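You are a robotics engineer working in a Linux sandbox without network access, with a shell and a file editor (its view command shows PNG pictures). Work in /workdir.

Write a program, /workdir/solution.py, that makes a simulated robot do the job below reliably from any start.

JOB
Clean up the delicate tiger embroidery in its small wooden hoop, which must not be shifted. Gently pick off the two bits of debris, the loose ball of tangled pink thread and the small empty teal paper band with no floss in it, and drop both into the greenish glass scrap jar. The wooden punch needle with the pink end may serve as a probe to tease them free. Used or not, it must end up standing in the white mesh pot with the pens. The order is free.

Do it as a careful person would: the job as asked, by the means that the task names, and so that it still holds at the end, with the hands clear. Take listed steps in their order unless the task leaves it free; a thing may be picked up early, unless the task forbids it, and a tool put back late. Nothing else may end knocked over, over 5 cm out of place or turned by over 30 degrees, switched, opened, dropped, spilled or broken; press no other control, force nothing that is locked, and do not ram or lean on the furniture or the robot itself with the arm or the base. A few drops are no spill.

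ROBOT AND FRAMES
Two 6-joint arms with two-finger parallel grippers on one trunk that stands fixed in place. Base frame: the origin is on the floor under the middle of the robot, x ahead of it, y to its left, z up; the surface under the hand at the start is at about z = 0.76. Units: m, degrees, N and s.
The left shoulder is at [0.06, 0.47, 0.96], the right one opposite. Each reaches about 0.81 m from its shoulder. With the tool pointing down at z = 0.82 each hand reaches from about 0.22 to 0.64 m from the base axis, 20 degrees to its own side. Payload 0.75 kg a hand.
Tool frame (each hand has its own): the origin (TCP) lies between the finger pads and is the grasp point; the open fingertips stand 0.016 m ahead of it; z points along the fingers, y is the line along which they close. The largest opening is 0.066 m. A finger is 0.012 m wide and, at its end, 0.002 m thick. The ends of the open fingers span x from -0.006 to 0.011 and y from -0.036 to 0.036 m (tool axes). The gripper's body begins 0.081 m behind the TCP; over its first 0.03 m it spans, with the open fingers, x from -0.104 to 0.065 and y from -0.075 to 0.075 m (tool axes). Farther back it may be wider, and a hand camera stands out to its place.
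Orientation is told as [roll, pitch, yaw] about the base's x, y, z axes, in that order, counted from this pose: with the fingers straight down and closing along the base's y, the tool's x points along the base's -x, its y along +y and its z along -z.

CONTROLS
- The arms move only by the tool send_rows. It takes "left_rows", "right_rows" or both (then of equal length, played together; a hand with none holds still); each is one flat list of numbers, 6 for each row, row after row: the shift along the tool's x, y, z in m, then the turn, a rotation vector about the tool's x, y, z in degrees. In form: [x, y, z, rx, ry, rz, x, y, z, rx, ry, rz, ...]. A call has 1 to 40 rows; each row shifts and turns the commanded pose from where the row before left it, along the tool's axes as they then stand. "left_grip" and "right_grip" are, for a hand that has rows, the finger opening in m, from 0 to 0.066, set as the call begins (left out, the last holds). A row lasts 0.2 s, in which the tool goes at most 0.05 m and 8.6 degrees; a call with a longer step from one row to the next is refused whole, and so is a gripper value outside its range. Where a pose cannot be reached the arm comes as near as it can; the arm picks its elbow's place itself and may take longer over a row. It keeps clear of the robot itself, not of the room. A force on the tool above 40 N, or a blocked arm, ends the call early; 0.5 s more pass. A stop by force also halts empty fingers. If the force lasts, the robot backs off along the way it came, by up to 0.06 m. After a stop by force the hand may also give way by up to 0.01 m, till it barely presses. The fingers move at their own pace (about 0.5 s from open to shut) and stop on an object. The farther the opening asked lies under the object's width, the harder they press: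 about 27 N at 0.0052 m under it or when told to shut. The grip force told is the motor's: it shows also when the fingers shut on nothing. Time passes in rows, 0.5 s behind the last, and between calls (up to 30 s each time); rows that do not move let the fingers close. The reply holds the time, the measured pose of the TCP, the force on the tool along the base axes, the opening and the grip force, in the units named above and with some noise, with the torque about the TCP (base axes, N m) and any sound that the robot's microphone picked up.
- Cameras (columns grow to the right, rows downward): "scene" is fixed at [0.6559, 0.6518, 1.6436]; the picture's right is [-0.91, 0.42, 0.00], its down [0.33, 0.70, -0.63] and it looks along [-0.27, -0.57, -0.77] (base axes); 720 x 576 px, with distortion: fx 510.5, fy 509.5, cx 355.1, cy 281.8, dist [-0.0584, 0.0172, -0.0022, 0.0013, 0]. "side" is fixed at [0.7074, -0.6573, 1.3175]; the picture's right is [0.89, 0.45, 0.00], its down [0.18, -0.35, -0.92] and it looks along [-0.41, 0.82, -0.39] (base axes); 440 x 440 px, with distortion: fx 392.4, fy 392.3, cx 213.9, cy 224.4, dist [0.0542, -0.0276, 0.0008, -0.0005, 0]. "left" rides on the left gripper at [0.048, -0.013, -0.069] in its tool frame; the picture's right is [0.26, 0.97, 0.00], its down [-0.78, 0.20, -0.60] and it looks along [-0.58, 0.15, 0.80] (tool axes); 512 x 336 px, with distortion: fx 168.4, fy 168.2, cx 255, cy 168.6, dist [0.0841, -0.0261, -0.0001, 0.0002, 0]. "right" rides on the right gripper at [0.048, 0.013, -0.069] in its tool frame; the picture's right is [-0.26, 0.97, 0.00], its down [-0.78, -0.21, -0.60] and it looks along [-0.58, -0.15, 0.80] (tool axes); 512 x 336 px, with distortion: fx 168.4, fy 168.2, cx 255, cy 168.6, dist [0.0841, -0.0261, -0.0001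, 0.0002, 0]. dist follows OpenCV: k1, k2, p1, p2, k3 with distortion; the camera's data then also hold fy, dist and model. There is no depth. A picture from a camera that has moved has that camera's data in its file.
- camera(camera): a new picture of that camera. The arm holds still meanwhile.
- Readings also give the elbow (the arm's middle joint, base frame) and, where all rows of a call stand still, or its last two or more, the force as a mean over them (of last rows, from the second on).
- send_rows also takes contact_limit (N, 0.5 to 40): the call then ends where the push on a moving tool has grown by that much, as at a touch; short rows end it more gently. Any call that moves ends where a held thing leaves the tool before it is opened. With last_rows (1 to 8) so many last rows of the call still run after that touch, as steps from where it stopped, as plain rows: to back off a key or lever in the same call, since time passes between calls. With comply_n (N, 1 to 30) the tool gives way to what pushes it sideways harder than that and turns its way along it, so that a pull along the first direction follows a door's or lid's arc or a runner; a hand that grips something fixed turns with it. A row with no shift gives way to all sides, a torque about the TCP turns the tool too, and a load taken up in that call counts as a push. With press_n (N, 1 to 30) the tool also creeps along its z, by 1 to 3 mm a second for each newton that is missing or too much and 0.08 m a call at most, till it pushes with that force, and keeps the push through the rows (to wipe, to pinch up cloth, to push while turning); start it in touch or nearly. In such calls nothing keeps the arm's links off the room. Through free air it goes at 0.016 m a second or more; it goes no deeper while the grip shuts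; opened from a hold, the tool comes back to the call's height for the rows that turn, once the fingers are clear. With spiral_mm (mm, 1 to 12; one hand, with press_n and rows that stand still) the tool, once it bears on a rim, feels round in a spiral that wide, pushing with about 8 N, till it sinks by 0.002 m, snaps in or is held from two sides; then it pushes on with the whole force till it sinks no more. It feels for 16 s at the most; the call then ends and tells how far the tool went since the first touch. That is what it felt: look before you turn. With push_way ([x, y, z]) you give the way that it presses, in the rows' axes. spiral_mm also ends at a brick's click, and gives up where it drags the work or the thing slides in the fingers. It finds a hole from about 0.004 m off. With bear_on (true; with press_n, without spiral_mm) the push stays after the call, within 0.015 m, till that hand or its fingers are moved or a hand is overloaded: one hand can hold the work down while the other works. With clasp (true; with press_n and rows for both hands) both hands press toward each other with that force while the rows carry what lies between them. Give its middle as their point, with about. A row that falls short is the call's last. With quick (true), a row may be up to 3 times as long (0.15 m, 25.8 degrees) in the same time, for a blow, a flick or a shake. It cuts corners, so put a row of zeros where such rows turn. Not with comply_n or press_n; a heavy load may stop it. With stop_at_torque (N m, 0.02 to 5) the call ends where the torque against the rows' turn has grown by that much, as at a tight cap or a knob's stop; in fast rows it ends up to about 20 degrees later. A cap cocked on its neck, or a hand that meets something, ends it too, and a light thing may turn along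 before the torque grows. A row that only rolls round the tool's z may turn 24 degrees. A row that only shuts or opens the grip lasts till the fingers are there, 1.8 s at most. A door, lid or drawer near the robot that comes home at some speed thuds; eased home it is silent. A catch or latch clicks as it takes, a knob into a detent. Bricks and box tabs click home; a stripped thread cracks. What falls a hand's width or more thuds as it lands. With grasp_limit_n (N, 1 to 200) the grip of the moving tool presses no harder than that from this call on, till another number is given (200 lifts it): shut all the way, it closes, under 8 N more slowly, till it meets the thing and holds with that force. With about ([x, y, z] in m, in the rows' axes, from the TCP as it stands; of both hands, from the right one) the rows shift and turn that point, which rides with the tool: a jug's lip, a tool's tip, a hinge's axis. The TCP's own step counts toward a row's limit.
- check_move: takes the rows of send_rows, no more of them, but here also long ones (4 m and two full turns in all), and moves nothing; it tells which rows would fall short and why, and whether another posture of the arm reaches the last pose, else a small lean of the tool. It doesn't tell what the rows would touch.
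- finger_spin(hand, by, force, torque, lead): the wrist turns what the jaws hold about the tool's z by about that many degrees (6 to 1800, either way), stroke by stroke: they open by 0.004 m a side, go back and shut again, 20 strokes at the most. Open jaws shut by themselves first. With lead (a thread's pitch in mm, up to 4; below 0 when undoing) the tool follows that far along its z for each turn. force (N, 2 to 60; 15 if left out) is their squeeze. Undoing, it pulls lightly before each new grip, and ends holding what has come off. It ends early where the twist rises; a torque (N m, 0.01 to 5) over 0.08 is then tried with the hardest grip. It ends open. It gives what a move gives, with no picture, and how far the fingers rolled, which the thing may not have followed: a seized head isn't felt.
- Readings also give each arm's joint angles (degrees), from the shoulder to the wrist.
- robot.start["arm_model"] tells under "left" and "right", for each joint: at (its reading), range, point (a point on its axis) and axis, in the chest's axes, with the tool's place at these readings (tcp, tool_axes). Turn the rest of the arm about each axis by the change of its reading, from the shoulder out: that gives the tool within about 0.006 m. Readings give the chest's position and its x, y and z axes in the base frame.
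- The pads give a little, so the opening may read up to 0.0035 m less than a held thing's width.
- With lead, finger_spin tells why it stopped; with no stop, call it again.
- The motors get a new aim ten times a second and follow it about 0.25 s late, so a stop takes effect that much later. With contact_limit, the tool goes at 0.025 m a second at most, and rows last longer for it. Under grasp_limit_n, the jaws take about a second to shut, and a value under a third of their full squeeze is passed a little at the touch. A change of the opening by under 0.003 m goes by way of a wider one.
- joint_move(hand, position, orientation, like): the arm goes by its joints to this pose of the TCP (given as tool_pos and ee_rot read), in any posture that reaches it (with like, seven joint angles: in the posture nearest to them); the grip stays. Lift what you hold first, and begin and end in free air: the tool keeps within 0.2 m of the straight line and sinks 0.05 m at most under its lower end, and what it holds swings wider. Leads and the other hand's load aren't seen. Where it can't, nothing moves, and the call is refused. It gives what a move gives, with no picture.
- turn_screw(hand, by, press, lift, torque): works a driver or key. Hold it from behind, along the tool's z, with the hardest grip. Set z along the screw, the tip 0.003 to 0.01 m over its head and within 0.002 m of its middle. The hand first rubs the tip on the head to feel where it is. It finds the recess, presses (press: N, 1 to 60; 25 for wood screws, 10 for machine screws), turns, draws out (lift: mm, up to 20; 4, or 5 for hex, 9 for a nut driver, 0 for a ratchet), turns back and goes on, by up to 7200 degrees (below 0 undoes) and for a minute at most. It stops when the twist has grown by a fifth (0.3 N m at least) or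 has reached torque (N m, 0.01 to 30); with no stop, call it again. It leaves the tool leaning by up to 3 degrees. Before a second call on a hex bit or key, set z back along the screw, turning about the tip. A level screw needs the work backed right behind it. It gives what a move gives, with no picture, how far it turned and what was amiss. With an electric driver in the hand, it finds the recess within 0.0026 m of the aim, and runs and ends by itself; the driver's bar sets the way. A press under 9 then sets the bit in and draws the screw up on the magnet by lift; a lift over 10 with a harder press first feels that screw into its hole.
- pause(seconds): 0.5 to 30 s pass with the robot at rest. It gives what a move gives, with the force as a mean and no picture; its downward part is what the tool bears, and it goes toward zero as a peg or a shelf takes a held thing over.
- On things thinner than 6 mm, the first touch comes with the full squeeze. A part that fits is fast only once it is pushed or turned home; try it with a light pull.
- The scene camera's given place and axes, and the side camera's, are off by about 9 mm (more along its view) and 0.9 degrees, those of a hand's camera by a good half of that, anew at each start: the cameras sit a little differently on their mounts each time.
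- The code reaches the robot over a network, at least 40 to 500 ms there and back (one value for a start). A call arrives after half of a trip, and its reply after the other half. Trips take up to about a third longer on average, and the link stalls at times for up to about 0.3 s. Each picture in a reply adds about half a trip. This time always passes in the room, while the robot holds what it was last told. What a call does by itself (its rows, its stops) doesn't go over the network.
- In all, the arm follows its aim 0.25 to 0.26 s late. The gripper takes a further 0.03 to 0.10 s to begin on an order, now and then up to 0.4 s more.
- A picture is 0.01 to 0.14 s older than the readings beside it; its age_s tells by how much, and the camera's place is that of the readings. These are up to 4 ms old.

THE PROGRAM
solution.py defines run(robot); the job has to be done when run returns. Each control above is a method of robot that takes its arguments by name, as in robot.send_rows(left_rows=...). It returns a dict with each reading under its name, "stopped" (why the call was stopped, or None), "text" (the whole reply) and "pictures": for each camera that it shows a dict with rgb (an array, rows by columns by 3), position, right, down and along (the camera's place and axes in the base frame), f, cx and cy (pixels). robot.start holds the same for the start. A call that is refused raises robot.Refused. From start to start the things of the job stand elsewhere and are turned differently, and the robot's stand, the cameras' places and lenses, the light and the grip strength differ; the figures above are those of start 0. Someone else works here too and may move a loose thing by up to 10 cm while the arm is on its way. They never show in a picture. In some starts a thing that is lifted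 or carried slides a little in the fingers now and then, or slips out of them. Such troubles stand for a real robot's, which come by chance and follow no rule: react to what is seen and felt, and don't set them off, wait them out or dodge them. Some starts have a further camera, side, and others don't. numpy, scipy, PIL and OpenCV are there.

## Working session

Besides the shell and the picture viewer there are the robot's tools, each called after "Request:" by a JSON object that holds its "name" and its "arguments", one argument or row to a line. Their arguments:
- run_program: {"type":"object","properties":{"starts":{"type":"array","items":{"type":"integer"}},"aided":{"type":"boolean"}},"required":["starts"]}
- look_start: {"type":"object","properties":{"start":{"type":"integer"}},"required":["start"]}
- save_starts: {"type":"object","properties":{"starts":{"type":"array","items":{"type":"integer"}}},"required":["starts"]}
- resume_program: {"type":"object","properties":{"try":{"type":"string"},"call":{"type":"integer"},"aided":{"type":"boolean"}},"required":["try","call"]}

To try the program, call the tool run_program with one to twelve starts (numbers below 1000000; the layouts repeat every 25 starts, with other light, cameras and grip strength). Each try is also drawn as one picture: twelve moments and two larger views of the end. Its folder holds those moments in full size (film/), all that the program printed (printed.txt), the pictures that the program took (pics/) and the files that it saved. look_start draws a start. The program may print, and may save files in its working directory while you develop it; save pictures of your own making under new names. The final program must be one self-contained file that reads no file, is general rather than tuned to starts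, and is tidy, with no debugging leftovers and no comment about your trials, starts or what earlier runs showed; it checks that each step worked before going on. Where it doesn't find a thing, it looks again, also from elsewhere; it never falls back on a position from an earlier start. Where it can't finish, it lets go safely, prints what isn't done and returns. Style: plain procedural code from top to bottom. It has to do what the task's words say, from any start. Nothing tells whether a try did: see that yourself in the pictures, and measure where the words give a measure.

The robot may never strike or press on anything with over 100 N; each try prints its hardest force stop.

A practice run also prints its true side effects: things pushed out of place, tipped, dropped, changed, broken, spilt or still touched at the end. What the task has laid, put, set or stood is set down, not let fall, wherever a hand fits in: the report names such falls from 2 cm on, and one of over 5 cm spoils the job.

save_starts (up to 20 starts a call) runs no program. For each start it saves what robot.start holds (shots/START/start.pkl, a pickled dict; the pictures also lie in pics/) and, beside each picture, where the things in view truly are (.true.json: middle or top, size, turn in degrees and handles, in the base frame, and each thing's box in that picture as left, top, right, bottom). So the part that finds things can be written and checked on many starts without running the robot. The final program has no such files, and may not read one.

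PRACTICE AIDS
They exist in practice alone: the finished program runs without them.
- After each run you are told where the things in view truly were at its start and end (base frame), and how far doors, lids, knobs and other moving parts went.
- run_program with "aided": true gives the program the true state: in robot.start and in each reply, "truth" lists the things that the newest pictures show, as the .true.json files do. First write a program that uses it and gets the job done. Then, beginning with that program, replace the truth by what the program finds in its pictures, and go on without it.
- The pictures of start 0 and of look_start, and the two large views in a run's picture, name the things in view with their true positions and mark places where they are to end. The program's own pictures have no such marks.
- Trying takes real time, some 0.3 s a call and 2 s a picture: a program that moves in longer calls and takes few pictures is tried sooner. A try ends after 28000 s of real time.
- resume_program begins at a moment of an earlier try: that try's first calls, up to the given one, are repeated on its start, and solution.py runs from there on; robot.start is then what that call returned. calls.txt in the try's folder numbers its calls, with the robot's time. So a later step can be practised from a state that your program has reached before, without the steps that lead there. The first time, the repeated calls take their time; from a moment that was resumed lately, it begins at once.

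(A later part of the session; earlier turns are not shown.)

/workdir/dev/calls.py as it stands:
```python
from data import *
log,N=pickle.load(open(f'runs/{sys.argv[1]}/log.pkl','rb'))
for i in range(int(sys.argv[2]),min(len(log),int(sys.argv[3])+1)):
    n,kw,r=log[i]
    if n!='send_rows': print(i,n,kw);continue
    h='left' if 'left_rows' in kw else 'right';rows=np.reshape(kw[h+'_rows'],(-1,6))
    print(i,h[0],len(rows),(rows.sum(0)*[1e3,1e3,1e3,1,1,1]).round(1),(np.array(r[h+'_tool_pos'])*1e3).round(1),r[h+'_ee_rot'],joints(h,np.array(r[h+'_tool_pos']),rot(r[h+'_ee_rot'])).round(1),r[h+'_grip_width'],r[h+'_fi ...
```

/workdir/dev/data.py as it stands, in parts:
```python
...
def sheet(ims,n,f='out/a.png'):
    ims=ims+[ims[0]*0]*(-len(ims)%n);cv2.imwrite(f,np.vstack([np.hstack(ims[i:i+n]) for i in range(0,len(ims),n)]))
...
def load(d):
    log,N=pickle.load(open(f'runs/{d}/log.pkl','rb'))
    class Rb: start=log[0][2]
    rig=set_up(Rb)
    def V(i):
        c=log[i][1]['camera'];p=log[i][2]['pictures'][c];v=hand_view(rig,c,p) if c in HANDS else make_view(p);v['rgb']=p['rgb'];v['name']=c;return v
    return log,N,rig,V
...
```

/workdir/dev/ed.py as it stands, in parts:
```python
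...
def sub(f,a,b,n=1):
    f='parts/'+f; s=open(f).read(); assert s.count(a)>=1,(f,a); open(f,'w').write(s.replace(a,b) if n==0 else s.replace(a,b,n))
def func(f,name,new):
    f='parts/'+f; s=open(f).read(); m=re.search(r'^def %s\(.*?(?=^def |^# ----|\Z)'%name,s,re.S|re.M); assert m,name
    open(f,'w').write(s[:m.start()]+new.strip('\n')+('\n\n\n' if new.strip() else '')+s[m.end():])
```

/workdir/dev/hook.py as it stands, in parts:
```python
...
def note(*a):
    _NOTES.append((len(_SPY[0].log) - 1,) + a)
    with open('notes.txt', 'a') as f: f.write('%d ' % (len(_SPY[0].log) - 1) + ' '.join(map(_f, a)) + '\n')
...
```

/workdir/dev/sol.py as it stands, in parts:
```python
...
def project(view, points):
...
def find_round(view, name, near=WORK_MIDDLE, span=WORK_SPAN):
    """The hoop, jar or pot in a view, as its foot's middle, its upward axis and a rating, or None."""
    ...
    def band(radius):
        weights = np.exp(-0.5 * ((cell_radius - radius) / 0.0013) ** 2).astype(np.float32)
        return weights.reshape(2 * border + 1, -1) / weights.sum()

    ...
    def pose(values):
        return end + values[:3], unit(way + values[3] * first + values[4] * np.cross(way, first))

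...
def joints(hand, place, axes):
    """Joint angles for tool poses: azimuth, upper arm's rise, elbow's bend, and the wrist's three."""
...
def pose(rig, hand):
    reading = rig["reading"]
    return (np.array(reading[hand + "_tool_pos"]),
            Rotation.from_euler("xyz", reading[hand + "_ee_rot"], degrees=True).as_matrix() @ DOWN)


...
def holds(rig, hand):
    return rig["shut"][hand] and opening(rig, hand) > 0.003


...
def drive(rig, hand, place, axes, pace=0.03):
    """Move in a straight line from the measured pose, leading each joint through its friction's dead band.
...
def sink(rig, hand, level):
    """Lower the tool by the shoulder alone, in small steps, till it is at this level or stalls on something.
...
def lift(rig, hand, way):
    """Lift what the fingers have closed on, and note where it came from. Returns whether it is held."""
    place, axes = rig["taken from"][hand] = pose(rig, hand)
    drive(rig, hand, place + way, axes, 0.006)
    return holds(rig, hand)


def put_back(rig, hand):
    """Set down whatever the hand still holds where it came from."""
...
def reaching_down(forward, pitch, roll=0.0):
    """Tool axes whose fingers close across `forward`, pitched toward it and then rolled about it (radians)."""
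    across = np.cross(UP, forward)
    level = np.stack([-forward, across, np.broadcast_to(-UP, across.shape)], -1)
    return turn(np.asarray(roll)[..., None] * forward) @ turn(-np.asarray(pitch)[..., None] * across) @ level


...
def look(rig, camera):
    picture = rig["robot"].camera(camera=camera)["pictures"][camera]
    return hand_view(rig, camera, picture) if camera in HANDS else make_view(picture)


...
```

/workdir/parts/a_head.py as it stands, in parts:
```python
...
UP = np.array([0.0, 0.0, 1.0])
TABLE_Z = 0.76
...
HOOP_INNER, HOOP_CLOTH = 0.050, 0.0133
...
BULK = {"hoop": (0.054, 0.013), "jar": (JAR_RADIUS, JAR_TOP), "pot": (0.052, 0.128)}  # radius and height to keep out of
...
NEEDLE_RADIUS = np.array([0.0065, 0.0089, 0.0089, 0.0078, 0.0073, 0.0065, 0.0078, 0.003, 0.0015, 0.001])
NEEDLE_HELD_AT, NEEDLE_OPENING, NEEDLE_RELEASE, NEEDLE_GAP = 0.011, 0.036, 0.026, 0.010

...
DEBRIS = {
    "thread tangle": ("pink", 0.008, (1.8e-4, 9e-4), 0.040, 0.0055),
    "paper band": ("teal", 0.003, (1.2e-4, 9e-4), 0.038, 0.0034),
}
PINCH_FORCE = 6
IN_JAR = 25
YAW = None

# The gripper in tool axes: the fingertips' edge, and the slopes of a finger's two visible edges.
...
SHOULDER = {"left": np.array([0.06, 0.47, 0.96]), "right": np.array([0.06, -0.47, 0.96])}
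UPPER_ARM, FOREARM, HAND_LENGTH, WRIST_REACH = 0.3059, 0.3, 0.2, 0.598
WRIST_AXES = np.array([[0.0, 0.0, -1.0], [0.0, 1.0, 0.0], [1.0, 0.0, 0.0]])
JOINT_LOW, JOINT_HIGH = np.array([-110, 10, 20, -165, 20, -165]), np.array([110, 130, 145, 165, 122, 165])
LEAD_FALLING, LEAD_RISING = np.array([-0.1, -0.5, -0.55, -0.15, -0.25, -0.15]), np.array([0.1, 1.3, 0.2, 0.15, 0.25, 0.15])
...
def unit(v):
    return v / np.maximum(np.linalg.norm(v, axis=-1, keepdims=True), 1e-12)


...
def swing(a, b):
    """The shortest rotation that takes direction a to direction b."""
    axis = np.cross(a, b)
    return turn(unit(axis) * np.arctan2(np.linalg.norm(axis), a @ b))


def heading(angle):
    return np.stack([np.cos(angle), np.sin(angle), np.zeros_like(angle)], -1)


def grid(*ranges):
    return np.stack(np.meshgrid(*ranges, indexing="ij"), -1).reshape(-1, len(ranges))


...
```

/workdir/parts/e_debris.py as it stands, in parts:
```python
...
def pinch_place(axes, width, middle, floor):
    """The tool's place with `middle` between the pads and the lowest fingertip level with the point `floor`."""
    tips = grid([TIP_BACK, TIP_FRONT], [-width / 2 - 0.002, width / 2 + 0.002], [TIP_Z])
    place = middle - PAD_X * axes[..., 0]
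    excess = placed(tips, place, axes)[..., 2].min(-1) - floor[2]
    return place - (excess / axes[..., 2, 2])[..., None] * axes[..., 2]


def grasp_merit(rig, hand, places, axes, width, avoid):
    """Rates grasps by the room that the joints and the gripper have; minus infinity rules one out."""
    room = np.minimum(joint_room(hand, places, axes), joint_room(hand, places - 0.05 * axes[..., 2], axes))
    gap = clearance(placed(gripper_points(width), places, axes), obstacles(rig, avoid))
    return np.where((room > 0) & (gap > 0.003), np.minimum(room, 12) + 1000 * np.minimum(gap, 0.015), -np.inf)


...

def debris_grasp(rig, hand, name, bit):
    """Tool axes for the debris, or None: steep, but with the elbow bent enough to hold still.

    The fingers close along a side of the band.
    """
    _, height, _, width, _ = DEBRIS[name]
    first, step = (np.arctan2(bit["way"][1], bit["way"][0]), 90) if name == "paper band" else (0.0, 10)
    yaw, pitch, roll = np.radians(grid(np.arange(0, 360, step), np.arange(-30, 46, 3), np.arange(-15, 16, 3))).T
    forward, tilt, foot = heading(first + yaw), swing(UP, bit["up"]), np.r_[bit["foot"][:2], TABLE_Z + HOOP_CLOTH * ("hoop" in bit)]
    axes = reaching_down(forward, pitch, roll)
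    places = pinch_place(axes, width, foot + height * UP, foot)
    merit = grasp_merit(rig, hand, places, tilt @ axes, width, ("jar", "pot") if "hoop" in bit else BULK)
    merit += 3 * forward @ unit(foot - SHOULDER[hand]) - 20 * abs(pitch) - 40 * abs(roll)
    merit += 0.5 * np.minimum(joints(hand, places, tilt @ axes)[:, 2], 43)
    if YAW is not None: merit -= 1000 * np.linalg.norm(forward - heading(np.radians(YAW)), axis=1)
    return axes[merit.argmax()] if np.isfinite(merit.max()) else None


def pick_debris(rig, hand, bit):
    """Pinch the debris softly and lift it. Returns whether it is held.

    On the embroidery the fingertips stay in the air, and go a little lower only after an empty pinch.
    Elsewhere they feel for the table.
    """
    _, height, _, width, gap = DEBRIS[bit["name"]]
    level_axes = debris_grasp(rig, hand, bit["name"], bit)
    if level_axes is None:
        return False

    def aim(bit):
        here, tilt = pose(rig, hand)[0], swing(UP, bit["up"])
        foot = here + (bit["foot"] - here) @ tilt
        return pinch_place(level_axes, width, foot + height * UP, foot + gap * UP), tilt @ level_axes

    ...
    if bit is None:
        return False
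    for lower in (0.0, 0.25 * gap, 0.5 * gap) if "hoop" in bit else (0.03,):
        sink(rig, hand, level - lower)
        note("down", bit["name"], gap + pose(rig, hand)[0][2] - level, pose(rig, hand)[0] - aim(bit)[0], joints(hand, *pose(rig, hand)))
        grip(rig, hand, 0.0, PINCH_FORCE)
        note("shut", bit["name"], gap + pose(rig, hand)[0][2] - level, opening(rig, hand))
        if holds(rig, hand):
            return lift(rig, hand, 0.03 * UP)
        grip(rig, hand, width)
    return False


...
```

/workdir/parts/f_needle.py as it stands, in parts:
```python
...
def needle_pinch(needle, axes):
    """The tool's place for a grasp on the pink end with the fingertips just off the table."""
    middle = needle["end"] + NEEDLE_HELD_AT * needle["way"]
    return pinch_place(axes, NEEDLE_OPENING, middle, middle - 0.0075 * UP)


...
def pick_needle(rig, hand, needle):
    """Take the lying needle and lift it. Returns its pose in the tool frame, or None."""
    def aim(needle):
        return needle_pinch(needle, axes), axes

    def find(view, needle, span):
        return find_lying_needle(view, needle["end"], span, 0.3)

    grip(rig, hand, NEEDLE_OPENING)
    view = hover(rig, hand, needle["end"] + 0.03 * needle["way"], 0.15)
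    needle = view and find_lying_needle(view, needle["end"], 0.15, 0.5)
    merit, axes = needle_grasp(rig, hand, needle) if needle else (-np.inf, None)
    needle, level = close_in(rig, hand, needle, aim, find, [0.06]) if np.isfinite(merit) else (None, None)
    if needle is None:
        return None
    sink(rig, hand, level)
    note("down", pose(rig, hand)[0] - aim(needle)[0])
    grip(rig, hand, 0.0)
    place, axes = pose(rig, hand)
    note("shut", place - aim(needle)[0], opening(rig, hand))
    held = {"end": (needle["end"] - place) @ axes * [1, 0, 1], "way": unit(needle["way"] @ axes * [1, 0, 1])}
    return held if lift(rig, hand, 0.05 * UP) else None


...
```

Request:
{"name": "run_program", "arguments": {
  "starts": [4,9],
  "aided": true
}}

```text
start 4: the program ran to its end; ended at 571 s after 432 calls; force stops 0; side effects: none; picture: runs/029_start4/film.png
truly, at the start (base frame, m): thread tangle middle [0.654, 0.37, 0.781], turned 67.0 degrees; scrap jar middle [0.434, 0.245, 0.803], turned 135.0 degrees; empty skein band middle [0.646, 0.329, 0.775], turned -90.0 degrees; punch needle middle [0.414, 0.02, 0.769], turned -90.0 degrees; pen pot middle [0.35, -0.1, 0.809], turned -90.0 degrees; tiger embroidery hoop middle [0.664, 0.351, 0.767], turned -90.0 degrees; pen middle [0.343, -0.09, 0.823], turned 71.0 degrees; pen middle [0.35, -0.107, 0.823], turned -109.0 degrees; thread tangle middle [0.43, 0.228, 0.772], turned 135.0 degrees; thread tangle middle [0.422, 0.257, 0.772], turned 135.0 degrees; practice hoop middle [0.59, -0.048, 0.765], turned -70.0 degrees; floss cone middle [0.565, -0.22, 0.824], turned -90.0 degrees
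truly, at the end (base frame, m): thread tangle middle [0.668, 0.36, 0.78], turned 2.0 degrees; scrap jar middle [0.434, 0.245, 0.803], turned 135.0 degrees; empty skein band middle [0.644, 0.327, 0.775], turned -92.0 degrees; punch needle middle [0.414, 0.02, 0.769], turned -90.0 degrees; pen pot middle [0.35, -0.1, 0.809], turned -90.0 degrees; tiger embroidery hoop middle [0.661, 0.347, 0.767], turned -91.0 degrees; parked thread middle [0.662, 0.388, 0.784]; parked thread middle [0.642, 0.38, 0.777]; parked thread middle [0.645, 0.39, 0.774]; parked thread middle [0.635, 0.383, 0.773]; parked thread middle [0.643, 0.391, 0.772]; linen cloth middle [0.634, 0.38, 0.764]; parked thread middle [0.691, 0.324, 0.772]; hoop thumb screw middle [0.718, 0.369, 0.769], turned to -0.0 degrees (shut -360.0, open 360.0); parked thread middle [0.69, 0.311, 0.77]; parked thread middle [0.602, 0.365, 0.771]
truly, parts that move: winder crank turns from 0 (shut) to 360 (open) degrees: 0 at the start, 0 to 0 on the way, 0 at the end; winder chuck turns from 0 (shut) to 360 (open) degrees: 0 at the start, 0 to 0 on the way, 0 at the end; hoop thumb screw turns from -360 (shut) to 360 (open) degrees: -0 at the start, -0 to -0 on the way, -0 at the end
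-10 0.012 False [1.3, -8.8, -10.2] [(15.8, 0.0002), (8.9, 0.0), (7.9, 0.0)] [[0.672, 0.362, 0.782]] [0.663, 0.35, 0.767] 0 [3, 5, 6, 8, 9]
-70 0.012 True [9.2, -8.8, -72.2] [(14.2, 0.0), (14.0, 0.0001), (3.4, 0.0209)] [[0.665, 0.364, 0.804]] [0.662, 0.347, 0.767] 0 [1, 6, 9, 18, 19]
-10 0.009 True [0.6, -11.9, -9.7] [(9.1, 0.018)] [[0.664, 0.363, 0.806]] [0.662, 0.346, 0.767] 0 [1, 6, 9, 19, 19]
-70 0.009 True [6.2, -8.9, -71.6] [(9.2, 0.0184)] [[0.664, 0.36, 0.802]] [0.662, 0.345, 0.767] 0 [1, 6, 9, 19, 20]
  STOP 264 stopped in row 2 (left hand): the held thing left the tool; the commanded pose is now the measured one
-45 0.007 True [-1.6, -13.9, -39.3] [(18.0, 0.0), (6.6, 0.0196)] [[0.666, 0.36, 0.804]] [0.663, 0.346, 0.767] 0 [6, 7, 8, 8, 16]
-10 0.007 True [1.1, -12.1, -10.1] [(4.2, 0.0202)] [[0.662, 0.36, 0.805]] [0.663, 0.346, 0.767] 0 [6, 8, 8, 12, 18]
-70 0.005 True [9.8, -5.8, -71.9] [(5.3, 0.0172)] [[0.666, 0.361, 0.804]] [0.662, 0.346, 0.767] 0 [6, 8, 8, 11, 17]
-10 0.004 True [0.9, -14.9, -9.9] [(2.9, 0.0185)] [[0.667, 0.36, 0.803]] [0.661, 0.347, 0.767] 0 [6, 8, 9, 9, 16]

start 9: the program did not end by itself; ended at 53 s after 33 calls; force stops 0; side effects: the physics blew up; tangle pink is still touched; picture: runs/029_start9/film.png
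truly, at the start (base frame, m): thread tangle middle [0.654, 0.37, 0.781], turned 67.0 degrees; scrap jar middle [0.394, 0.164, 0.803], turned 82.0 degrees; empty skein band middle [0.646, 0.329, 0.775], turned -90.0 degrees; punch needle middle [0.414, 0.02, 0.769], turned -90.0 degrees; pen pot middle [0.35, -0.1, 0.809], turned -90.0 degrees; tiger embroidery hoop middle [0.664, 0.351, 0.767], turned -90.0 degrees; pen middle [0.343, -0.09, 0.823], turned 71.0 degrees; pen middle [0.35, -0.107, 0.823], turned -109.0 degrees; thread tangle middle [0.396, 0.181, 0.772], turned 82.0 degrees; thread tangle middle [0.378, 0.158, 0.772], turned 82.0 degrees; parked thread middle [0.642, 0.395, 0.773]; linen cloth middle [0.636, 0.384, 0.764]; parked thread middle [0.645, 0.398, 0.773]; floss cone middle [0.565, -0.22, 0.824], turned -90.0 degrees; practice hoop middle [0.59, -0.048, 0.765], turned -70.0 degrees; parked thread middle [0.695, 0.331, 0.772]
truly, parts that move: winder crank turns from 0 (shut) to 360 (open) degrees: 0 at the start, 0 to 0 on the way, 0 at the end; winder chuck turns from 0 (shut) to 360 (open) degrees: 0 at the start, 0 to 0 on the way, 0 at the end; hoop thumb screw turns from -360 (shut) to 360 (open) degrees: -0 at the start, -0 to -0 on the way, -0 at the end
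  STOP 31 stopped in row 2 (left hand): the held thing left the tool; the commanded pose is now the measured one
  STOP 33 stopped in row 1: the simulation cannot go on; the commanded pose is now the measured one
```

```bash
cd /workdir && cat runs/029_start9/notes.txt | cut -c1-200; python3 dev/calls.py 029_start9 14 34 | cut -c1-260; python3 - <<'E'
import pickle
log,N=pickle.load(open('runs/029_start9/log.pkl','rb'))
print(log[31][1]); print(log[31][2]['text'][-600:]); print(log[-1][1], log[-1][2]['text'][-400:])
E
ls runs/029_start9/film; head -32 runs/029_start4/notes.txt | cut -c1-200
```

```text
16 off 0.065 0.06543 [0.0001 0.0047 0] [-2.8 -14.6 -9.3] [-8.187 27.9 35.69 -3.329 67.7 2.343]
18 off 0.024 0.01855 [0.0015 -0.001 0] [-2.9 -14.1 -9.5] [-8.534 27.65 44.19 -3.64 59.46 2.79]
24 off 0.024 0.009071 [0.0021 -0.001 0] [-2.9 -13.4 -9.4] [-8.558 26.86 44.49 -3.609 59.06 2.678]
29 down thread tangle 0.01207 [0.0015 -0.0001 0.0002] [-8.621 25.96 44.35 -3.214 59.38 2.401]
32 shut thread tangle 0.01507 0.0001
14 l 11 [-39.7  10.5  27.1   2.7   4.4  -1. ] [668.8 369.8 966.1] [-3.2, -15.5, -9.2] [-8.2 28.8 18.9 -3.5 84.4  1.3] 0.04 0.1 [-30.5, 4.0, -6.3] 
15 l 9 [29.   6.4 98.1 -0.3  1.1 -0.1] [669.9 371.4 869.2] [-2.8, -14.6, -9.3] [-8.2 27.9 35.7 -3.3 67.7  2.3] 0.04 0.0 [5.3, -1.2, 6.7] 
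16 camera {'camera': 'left'}
17 l 9 [22.9 -4.7 39.6  0.1  0.4  0.2] [658.7 369.1 822.8] [-2.9, -14.1, -9.5] [-8.5 27.6 44.2 -3.6 59.5  2.8] 0.04 0.1 [7.8, -0.7, 4.8] 
18 camera {'camera': 'left'}
19 l 2 [-1.4  1.4 -1.7 -0.1 -0.1 -0.1] [657.9 369.1 822.3] [-2.9, -13.8, -9.5] [-8.5 27.6 44.1 -3.6 59.8  2.7] 0.04 0.1 [-21.0, 2.9, 1.5] 
20 l 2 [ 1.4  0.1  2.7  0.   0.3 -0. ] [659.  369.1 822.3] [-2.9, -14.1, -9.5] [-8.5 27.5 44.1 -3.6 59.5  2.8] 0.04 0.0 [3.6, -0.9, 5.0] 
21 l 2 [ 1.4  0.1  2.7  0.   0.3 -0. ] [658.4 369.9 819.6] [-2.6, -13.8, -9.5] [-8.6 27.3 44.  -3.3 59.5  2.6] 0.04 0.1 [-6.1, 1.2, 4.1] 
22 l 2 [ 1.4  0.1  2.7  0.   0.3 -0. ] [657.8 370.  817.2] [-2.6, -13.8, -9.5] [-8.6 27.2 44.5 -3.3 59.1  2.6] 0.04 0.0 [5.6, 0.5, 5.8] 
23 l 2 [ 0.9  0.1  1.8  0.   0.2 -0. ] [656.6 369.3 813. ] [-2.9, -13.4, -9.4] [-8.6 26.9 44.5 -3.6 59.1  2.7] 0.04 0.1 [-8.5, 1.6, 3.7] 
24 camera {'camera': 'left'}
25 l 2 [0. 0. 0. 0. 0. 0.] [656.5 369.3 812.7] [-2.9, -13.4, -9.4] [-8.6 26.9 44.6 -3.6 59.   2.7] 0.04 0.0 [-9.2, 1.3, 2.7] 
26 l 2 [ 1.4  0.1  2.7  0.   0.3 -0. ] [655.2 370.2 809.1] [-2.6, -12.8, -9.3] [-8.6 26.5 44.4 -3.2 59.3  2.3] 0.04 0.1 [-18.0, 3.9, 1.3] 
27 l 2 [ 1.2  0.1  2.4  0.   0.2 -0. ] [654.7 370.2 806. ] [-2.6, -12.6, -9.3] [-8.6 26.2 44.4 -3.2 59.2  2.3] 0.04 0.1 [-10.6, 2.7, 2.8] 
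28 l 2 [ 0.5  0.   0.9  0.   0.1 -0. ] [654.8 370.1 805.8] [-2.6, -12.6, -9.4] [-8.6 26.1 44.4 -3.2 59.2  2.4] 0.04 0.1 [-1.0, 0.0, 4.4] 
29 l 2 [ 0.4  0.   0.9  0.   0.1 -0. ] [653.9 370.2 804. ] [-2.6, -12.3, -9.4] [-8.6 26.  44.4 -3.2 59.4  2.4] 0.04 0.0 [-22.5, 3.6, 1.4] 
30 l 2 [-4.4 -0.4 -8.7 -0.  -0.9  0. ] [653.9 369.3 805.3] [-2.9, -12.3, -9.2] [-8.6 26.  44.2 -3.5 59.6  2.3] 0.04 0.0 [-20.2, 2.4, -0.7] 
31 l 2 [0. 0. 0. 0. 0. 0.] [654.8 370.3 806.8] [-2.8, -12.4, -9.2] [-8.5 26.  44.  -3.4 59.7  2.4] 0.0001 20.0 [-9.4, 1.1, -0.4] stopped in row 2 (left hand): the held thing left the tool; the commanded pose is now the measured one
32 pause {'seconds': 1.0}
33 l 2 [-3.  -0.2 -4.7 -0.  -0.6  0. ] [655.  370.1 807.3] [-2.8, -12.4, -9.3] [-8.5 26.  43.9 -3.4 59.9  2.5] 0.0001 20.0 [-5.3, 1.9, -0.6] stopped in row 1: the simulation cannot go on; the commanded pose is now the measured one
{'left_rows': [0.0, 0.0, 0.0, 0.0, 0.0, 0.0, 0.0, 0.0, 0.0, 0.0, 0.0, 0.0], 'grasp_limit_n': 6, 'left_grip': 0.0}
ght_tool_pos: [0.3208, -0.4709, 1.0495]
right_ee_rot: [1.4, 0.2, -0.2]
right_ft_force: [-4.1, -1.1, -4.1]
right_mean force: [-1.63, 0.06, -0.19]
right_moment: [-0.03, -0.47, 0.03]
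right_grip_width: 0.0658
right_finger_force: 0.1
right_joint angles: [-1.3, -18.4, 0.0, 111.1, 1.4, 87.5, -1.2]
right_elbow: [0.0211, -0.4687, 1.2626]
left joints allow a turn about the tool's z of: [170.0, -170.0]
chest position: [0.0001, -0.0, 0.9601]
chest axes: [[1.0, 0.0, 0.0], [0.0, 1.0, 0.0], [0.0, 0.0, 1.0]]
stopped in row 2 (left hand): the held thing left the tool; the commanded pose is now the measured one
{'left_rows': [-0.002999273470828946, -0.00020367343366185399, -0.004684505150699426, -0.007421197098224691, -0.5741836750762814, 0.029715873023018098, 0.0, 0.0, 0.0, 0.0, 0.0, 0.0]} force: [-3.4, -1.2, -3.5]
right_moment: [0.0, -0.4, 0.0]
right_grip_width: 0.0658
right_finger_force: 0.0
right_joint angles: [-1.3, -18.4, 0.0, 111.1, 1.4, 87.6, -1.2]
right_elbow: [0.0211, -0.4687, 1.2626]
chest position: [0.0001, -0.0, 0.9601]
chest axes: [[1.0, 0.0, 0.0], [0.0, 1.0, 0.0], [0.0, 0.0, 1.0]]
stopped in row 1: the simulation cannot go on; the commanded pose is now the measured one
00_0s.png
01_7s.png
02_7s.png
03_8s.png
04_9s.png
05_16s.png
06_23s.png
07_29s.png
08_34s.png
09_40s.png
10_46s.png
11_52s.png
16 off 0.065 0.05839 [0.0003 0.0005 0] [1.5 -11 -10.2] [-10.12 24.11 29.86 1.55 73.25 -0.367]
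18 off 0.024 0.02279 [0.0019 0.001 0] [1.4 -11.3 -10.3] [-10.04 25.11 38.71 1.487 65.1 -0.3689]
31 off 0.024 0.006478 [0.0008 -0.0002 0] [1 -9.9 -10.2] [-10.02 23.88 39.22 1.072 64.77 -0.2838]
35 down thread tangle 0.01228 [0.001 0.0003 0.0002] [-10.03 23.29 39.22 1.278 64.77 -0.2746]
37 shut thread tangle 0.01578 0.0002
43 down thread tangle 0.008778 [0.0001 0.0016 -0.0033] [-9.911 22.98 39.25 1.277 64.83 -0.2578]
45 shut thread tangle 0.008878 0
55 down thread tangle 0.006578 [0.0005 0.0009 -0.0055] [-9.973 22.83 39.42 1.292 64.31 -0.3364]
57 shut thread tangle 0.007878 0
70 off 0.065 0.06562 [0.0017 0.0021 0] [12.6 -10.3 -72.5] [-9.105 23.56 27.47 -3.553 70.25 62.99]
72 off 0.024 0.01567 [-0.0005 0.0002 0] [11.9 -10 -72.3] [-9.305 24.59 38.96 -3.804 60.53 63.38]
82 off 0.024 0.007861 [-0.0009 0 0] [11.1 -9.6 -72.3] [-9.313 23.72 38.69 -3.832 60.83 63.5]
87 down thread tangle 0.01186 [-0.0003 -0.0009 -0.0001] [-9.365 23.19 39.17 -3.881 60.12 63.46]
89 shut thread tangle 0.01416 0
98 down thread tangle 0.009161 [-0.0004 -0.0019 -0.0028] [-9.414 22.85 39.03 -4.009 60.03 63.78]
100 shut thread tangle 0.01396 0.0001
107 down thread tangle 0.005761 [-0.0015 -0.0005 -0.0063] [-9.308 22.18 38.24 -3.955 61.03 63.63]
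109 shut thread tangle 0.003361 0.0209
135 off 0.065 0.06421 [0.002 0.0021 0] [1.5 -14.5 -10.5] [-10.2 22.98 27.73 1.51 70.75 -0.2082]
137 off 0.024 0.0152 [0.0004 -0.0004 0] [0.9 -13.7 -9.9] [-10.25 23.74 38.44 1.117 61.61 -0.8701]
147 off 0.024 0.008961 [0.0007 -0.0008 0] [0.8 -13.1 -9.9] [-10.25 23.14 38.35 0.9985 61.69 -0.8137]
153 down thread tangle 0.009961 [0.0014 -0.0011 0.0009] [-10.26 22.34 38.25 0.996 61.7 -0.8223]
155 shut thread tangle 0.009061 0.018
183 off 0.065 0.06299 [0.0004 0.0019 0] [9.4 -10.5 -71.9] [-8.386 23.06 27.43 -5.297 72.56 63.66]
185 off 0.024 0.01572 [0.0018 -0.0006 0] [8.5 -9.9 -71.5] [-8.556 23.26 36.68 -5.349 64.57 64]
196 off 0.024 0.009142 [0.0019 -0.0003 0] [7.8 -9.6 -71.6] [-8.512 22.27 36.13 -5.443 64.9 64.26]
201 down thread tangle 0.009842 [0.0024 -0.001 0.0008] [-8.54 21.45 36.05 -5.47 64.91 64.15]
203 shut thread tangle 0.009242 0.0184
231 off 0.065 0.06558 [-0.0005 0.0007 0] [0.9 -17.3 -40.5] [-7.513 24.72 31.63 -9.215 68.22 35.16]
233 off 0.024 0.02006 [-0.0015 0.0014 0] [0.3 -16.3 -40] [-7.476 24.59 40.02 -9.65 60.91 36.17]
241 off 0.024 0.01385 [-0.0035 0.0039 0] [-0.2 -15.3 -39.8] [-7.5 23.23 39.51 -9.461 61.13 35.99]
243 off 0.024 0.01953 [-0.0032 -0.0029 0] [-0.1 -19.3 -39.9] [-7.315 24.67 42.61 -12.46 56.3 38.1]
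```

View /workdir/runs/029_start9/film.png

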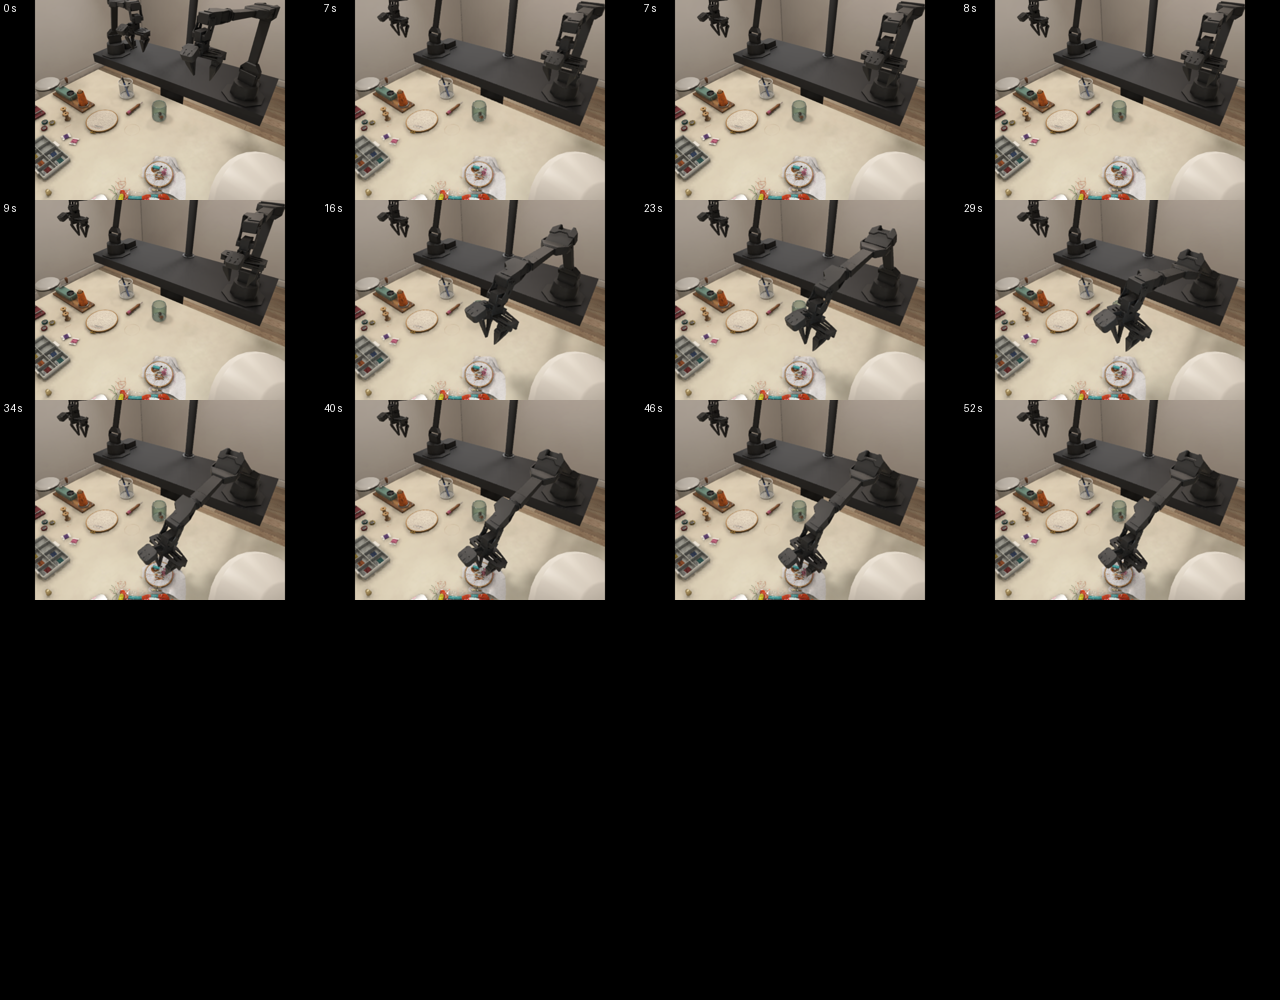

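```bash
cd /workdir && cat > dev/t22.py <<'E'
from data import *
ims=[]
for run,calls in (('025_start6',(23,61)),('029_start4',(31,)),('029_start9',(24,))):
  log,N,rig,V=load(run)
  for i in calls:
    v=V(i); hoop=find_round(v,'hoop',np.array([.66,.352,.76]),.05)
    S=swing(UP,hoop['up'])
    side=np.arange(-.035,.035,.00014)
    cells=grid(side,side,[0.0])+[-.006,.024,.0133]
    P=cells@S.T+hoop['foot']
    u=project(v,P).astype(np.float32).reshape(len(side),len(side),2)
    im=cv2.remap(v['rgb'][...,::-1].copy(),u[...,0],u[...,1],cv2.INTER_LANCZOS4)
    for x in np.arange(.63,.69,.01):
        r=int((x-.654+.035)/.00014); cv2.putText(im,'%d'%round(x*1e3),(0,r),0,.4,(255,0,0))
    for y in np.arange(.35,.41,.01):
        c=int((y-.376+.035)/.00014); cv2.putText(im,'|%d'%round(y*1e3),(c,10),0,.4,(255,0,0))
    ims.append(im); print((v['place']-hoop['foot'])@S)
sheet(ims,2)
E
python3 dev/t22.py
```

```text
[-0.0638  0.0152  0.1094]
[-0.0646 -0.0656  0.1159]
[-0.065   0.018   0.1052]
[-0.0652  0.007   0.1029]
```

View /workdir/out/a.png

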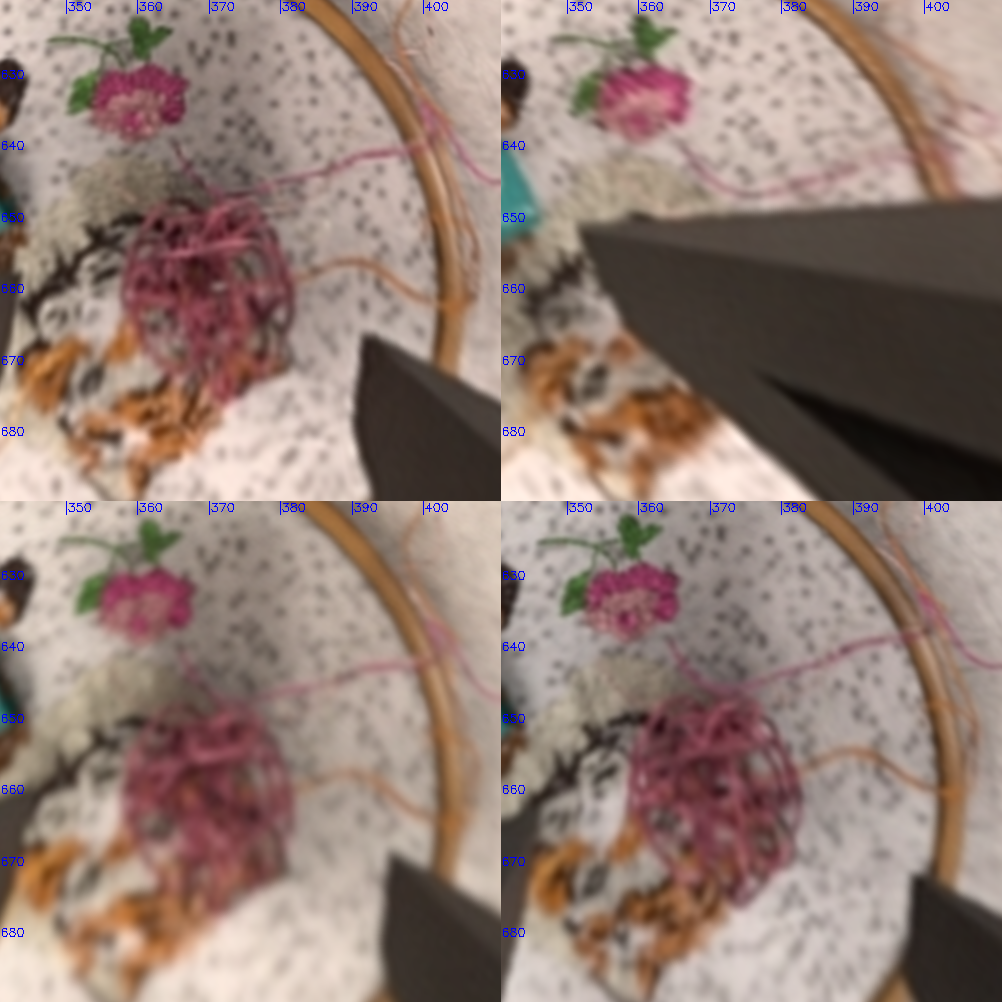

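```bash
cd /workdir && python3 - <<'E'
import sys; sys.path.insert(0,'dev')
from ed import *
sub('a_head.py',"\nYAW = None","")
sub('a_head.py',"0.2, 0.598","0.2, 0.59")
sub('a_head.py',"[-110, 10, 20,","[-110, 10, 27,")
sub('a_head.py',"0.011, 0.036, 0.026, 0.010","0.011, 0.032, 0.026, 0.010")
sub('e_debris.py',"np.minimum(room, 12) + 1000","np.minimum(room, 8) + 1000")
func('e_debris.py','debris_grasp','''
def debris_grasp(rig, hand, bit):
    """Tool axes for the debris, or None: steep, but with the elbow bent enough to hold still.

    The fingers close along a side of the band. On the tangle they close along the hoop's rim,
    so as to miss the working threads, which run out to the rim.
    """
    _, height, _, width, _ = DEBRIS[bit["name"]]
    sides = bit["name"] == "paper band"
    yaw, pitch, roll = np.radians(grid(np.arange(0, 360, 90 if sides else 10), np.arange(-30, 46, 3), np.arange(-15, 16, 3))).T
    forward = heading(np.arctan2(bit["way"][1], bit["way"][0]) + yaw)
    axes, foot = reaching_down(forward, pitch, roll), np.r_[bit["foot"][:2], TABLE_Z + HOOP_CLOTH * ("hoop" in bit)]
    places, read = pinch_place(axes, width, foot + height * UP, foot), swing(UP, bit["up"]) @ axes
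    merit = grasp_merit(rig, hand, places, read, width, ("jar", "pot") if "hoop" in bit else BULK)
    merit += 3 * forward @ unit(foot - SHOULDER[hand]) - 20 * abs(pitch) - 30 * abs(roll)
    merit += 0.5 * np.minimum(joints(hand, places, read)[:, 2], 43)
    if "hoop" in bit and not sides:
        merit -= 20 * abs(np.cross(UP, forward) @ unit(bit["foot"] - bit["hoop"]["foot"] - HOOP_CLOTH * bit["up"]))
    return axes[merit.argmax()] if np.isfinite(merit.max()) else None


def lift_off(rig, hand, hoop):
    """Lift debris off the embroidery little by little. If the hoop starts to come along, put the debris back."""
    place, axes = rig["taken from"][hand] = pose(rig, hand)
    for height in np.arange(0.015, 0.09, 0.012):
        drive(rig, hand, place + height * UP, axes, 0.004)
        seen = find_round(look(rig, hand), "hoop", hoop["foot"], 0.04)
        note("lift", pose(rig, hand)[0][2] - place[2], seen and (seen["foot"] - hoop["foot"], np.degrees(np.linalg.norm(seen["up"] - hoop["up"])), seen["rating"]))
        if seen and np.linalg.norm(seen["up"] - hoop["up"]) > SNAG_TILT:
            put_back(rig, hand)
        if not holds(rig, hand):
            return False
    return True
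''')
sub('a_head.py',"IN_JAR = 25","IN_JAR, SNAG_TILT = 25, 0.12")
sub('e_debris.py','debris_grasp(rig, hand, bit["name"], bit)','debris_grasp(rig, hand, bit)')
sub('e_debris.py','''            return lift(rig, hand, 0.03 * UP)''','''            return lift_off(rig, hand, bit["hoop"]) if "hoop" in bit else lift(rig, hand, 0.03 * UP)''')
sub('f_needle.py','with the fingertips just off the table','with the fingertips down on the table')
sub('f_needle.py','middle - 0.0075 * UP','middle - NEEDLE_RADIUS.max() * UP')
sub('f_needle.py','''    sink(rig, hand, level)
''','''    sink(rig, hand, level - 0.0015)
''')
E
sh dev/build.sh dev; python3 -c "import solution"
cat > dev/rep.py <<'E'
import sys,glob,pickle,numpy as np
np.set_printoptions(suppress=True,linewidth=200,precision=1)
for f in sorted(glob.glob('runs/%s*/log.pkl'%sys.argv[1])):
    log,N=pickle.load(open(f,'rb')); out=[]; lift=[]
    def flush():
        if lift: out.append('lift(tilt %.1f miss %d)'%(max([l[1] for l in lift if l]+[0]),sum(l is None for l in lift))); lift.clear()
    nl=0
    for n in N:
        k=n[1]
        if k=='lift': lift.append(n[3]); continue
        flush()
        if k=='off': nl+=1
        if k=='shut' and isinstance(n[2],str): out.append('%s[%d] gap %.1f w %.1f'%(n[2].split()[1],nl,n[3]*1e3,n[4]*1e3)); nl=0
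        elif k=='shut': out.append('needle[%d] w %.1f'%(nl,n[3]*1e3)); nl=0
        if k=='in jar': out.append('jar:%d'%n[3])
        if k=='hand': out.append('\n     '+n[2])
        if k=='in hand': out.append('held %s slope %.0f'%(n[2]['end'][[0,2]]*1e3,np.degrees(n[2]['way'][2])) if n[2] else 'NOT HELD')
        if k=='plan': out.append('plan %s gap %.1f free %.1f %s'%(n[2][1][:2]*1e3,n[2][2]*1e3,n[2][3]*1e3,n[2][4]) if n[2] else 'NO PLAN')
        if k=='held': out.append('r%.2f'%np.sort(n[2]['rating'])[-2])
        if k=='stage': out.append('st%.0f/%.1f'%(n[3]*1e3,n[4]*1e3))
        if k=='in': out.append('in %s'%(n[2]*1e3))
        if k=='standing': out.append('stand %.2f'%n[2])
        if k=='candidate': out.append('cand %s %s'%(n[2]['foot'][:2]*1e3,n[3]))
    th=''
    if 'truth' in log[0][2]:
        tops=[t['top_z'] for l in log for t in l[2].get('truth',[]) if t['name']=='parked thread']; th='thread top %d'%(max(tops+[0])*1e3-773)
    print(f[9:-8],th,'|',' '.join(out))
E
```

```text
(no output)
```

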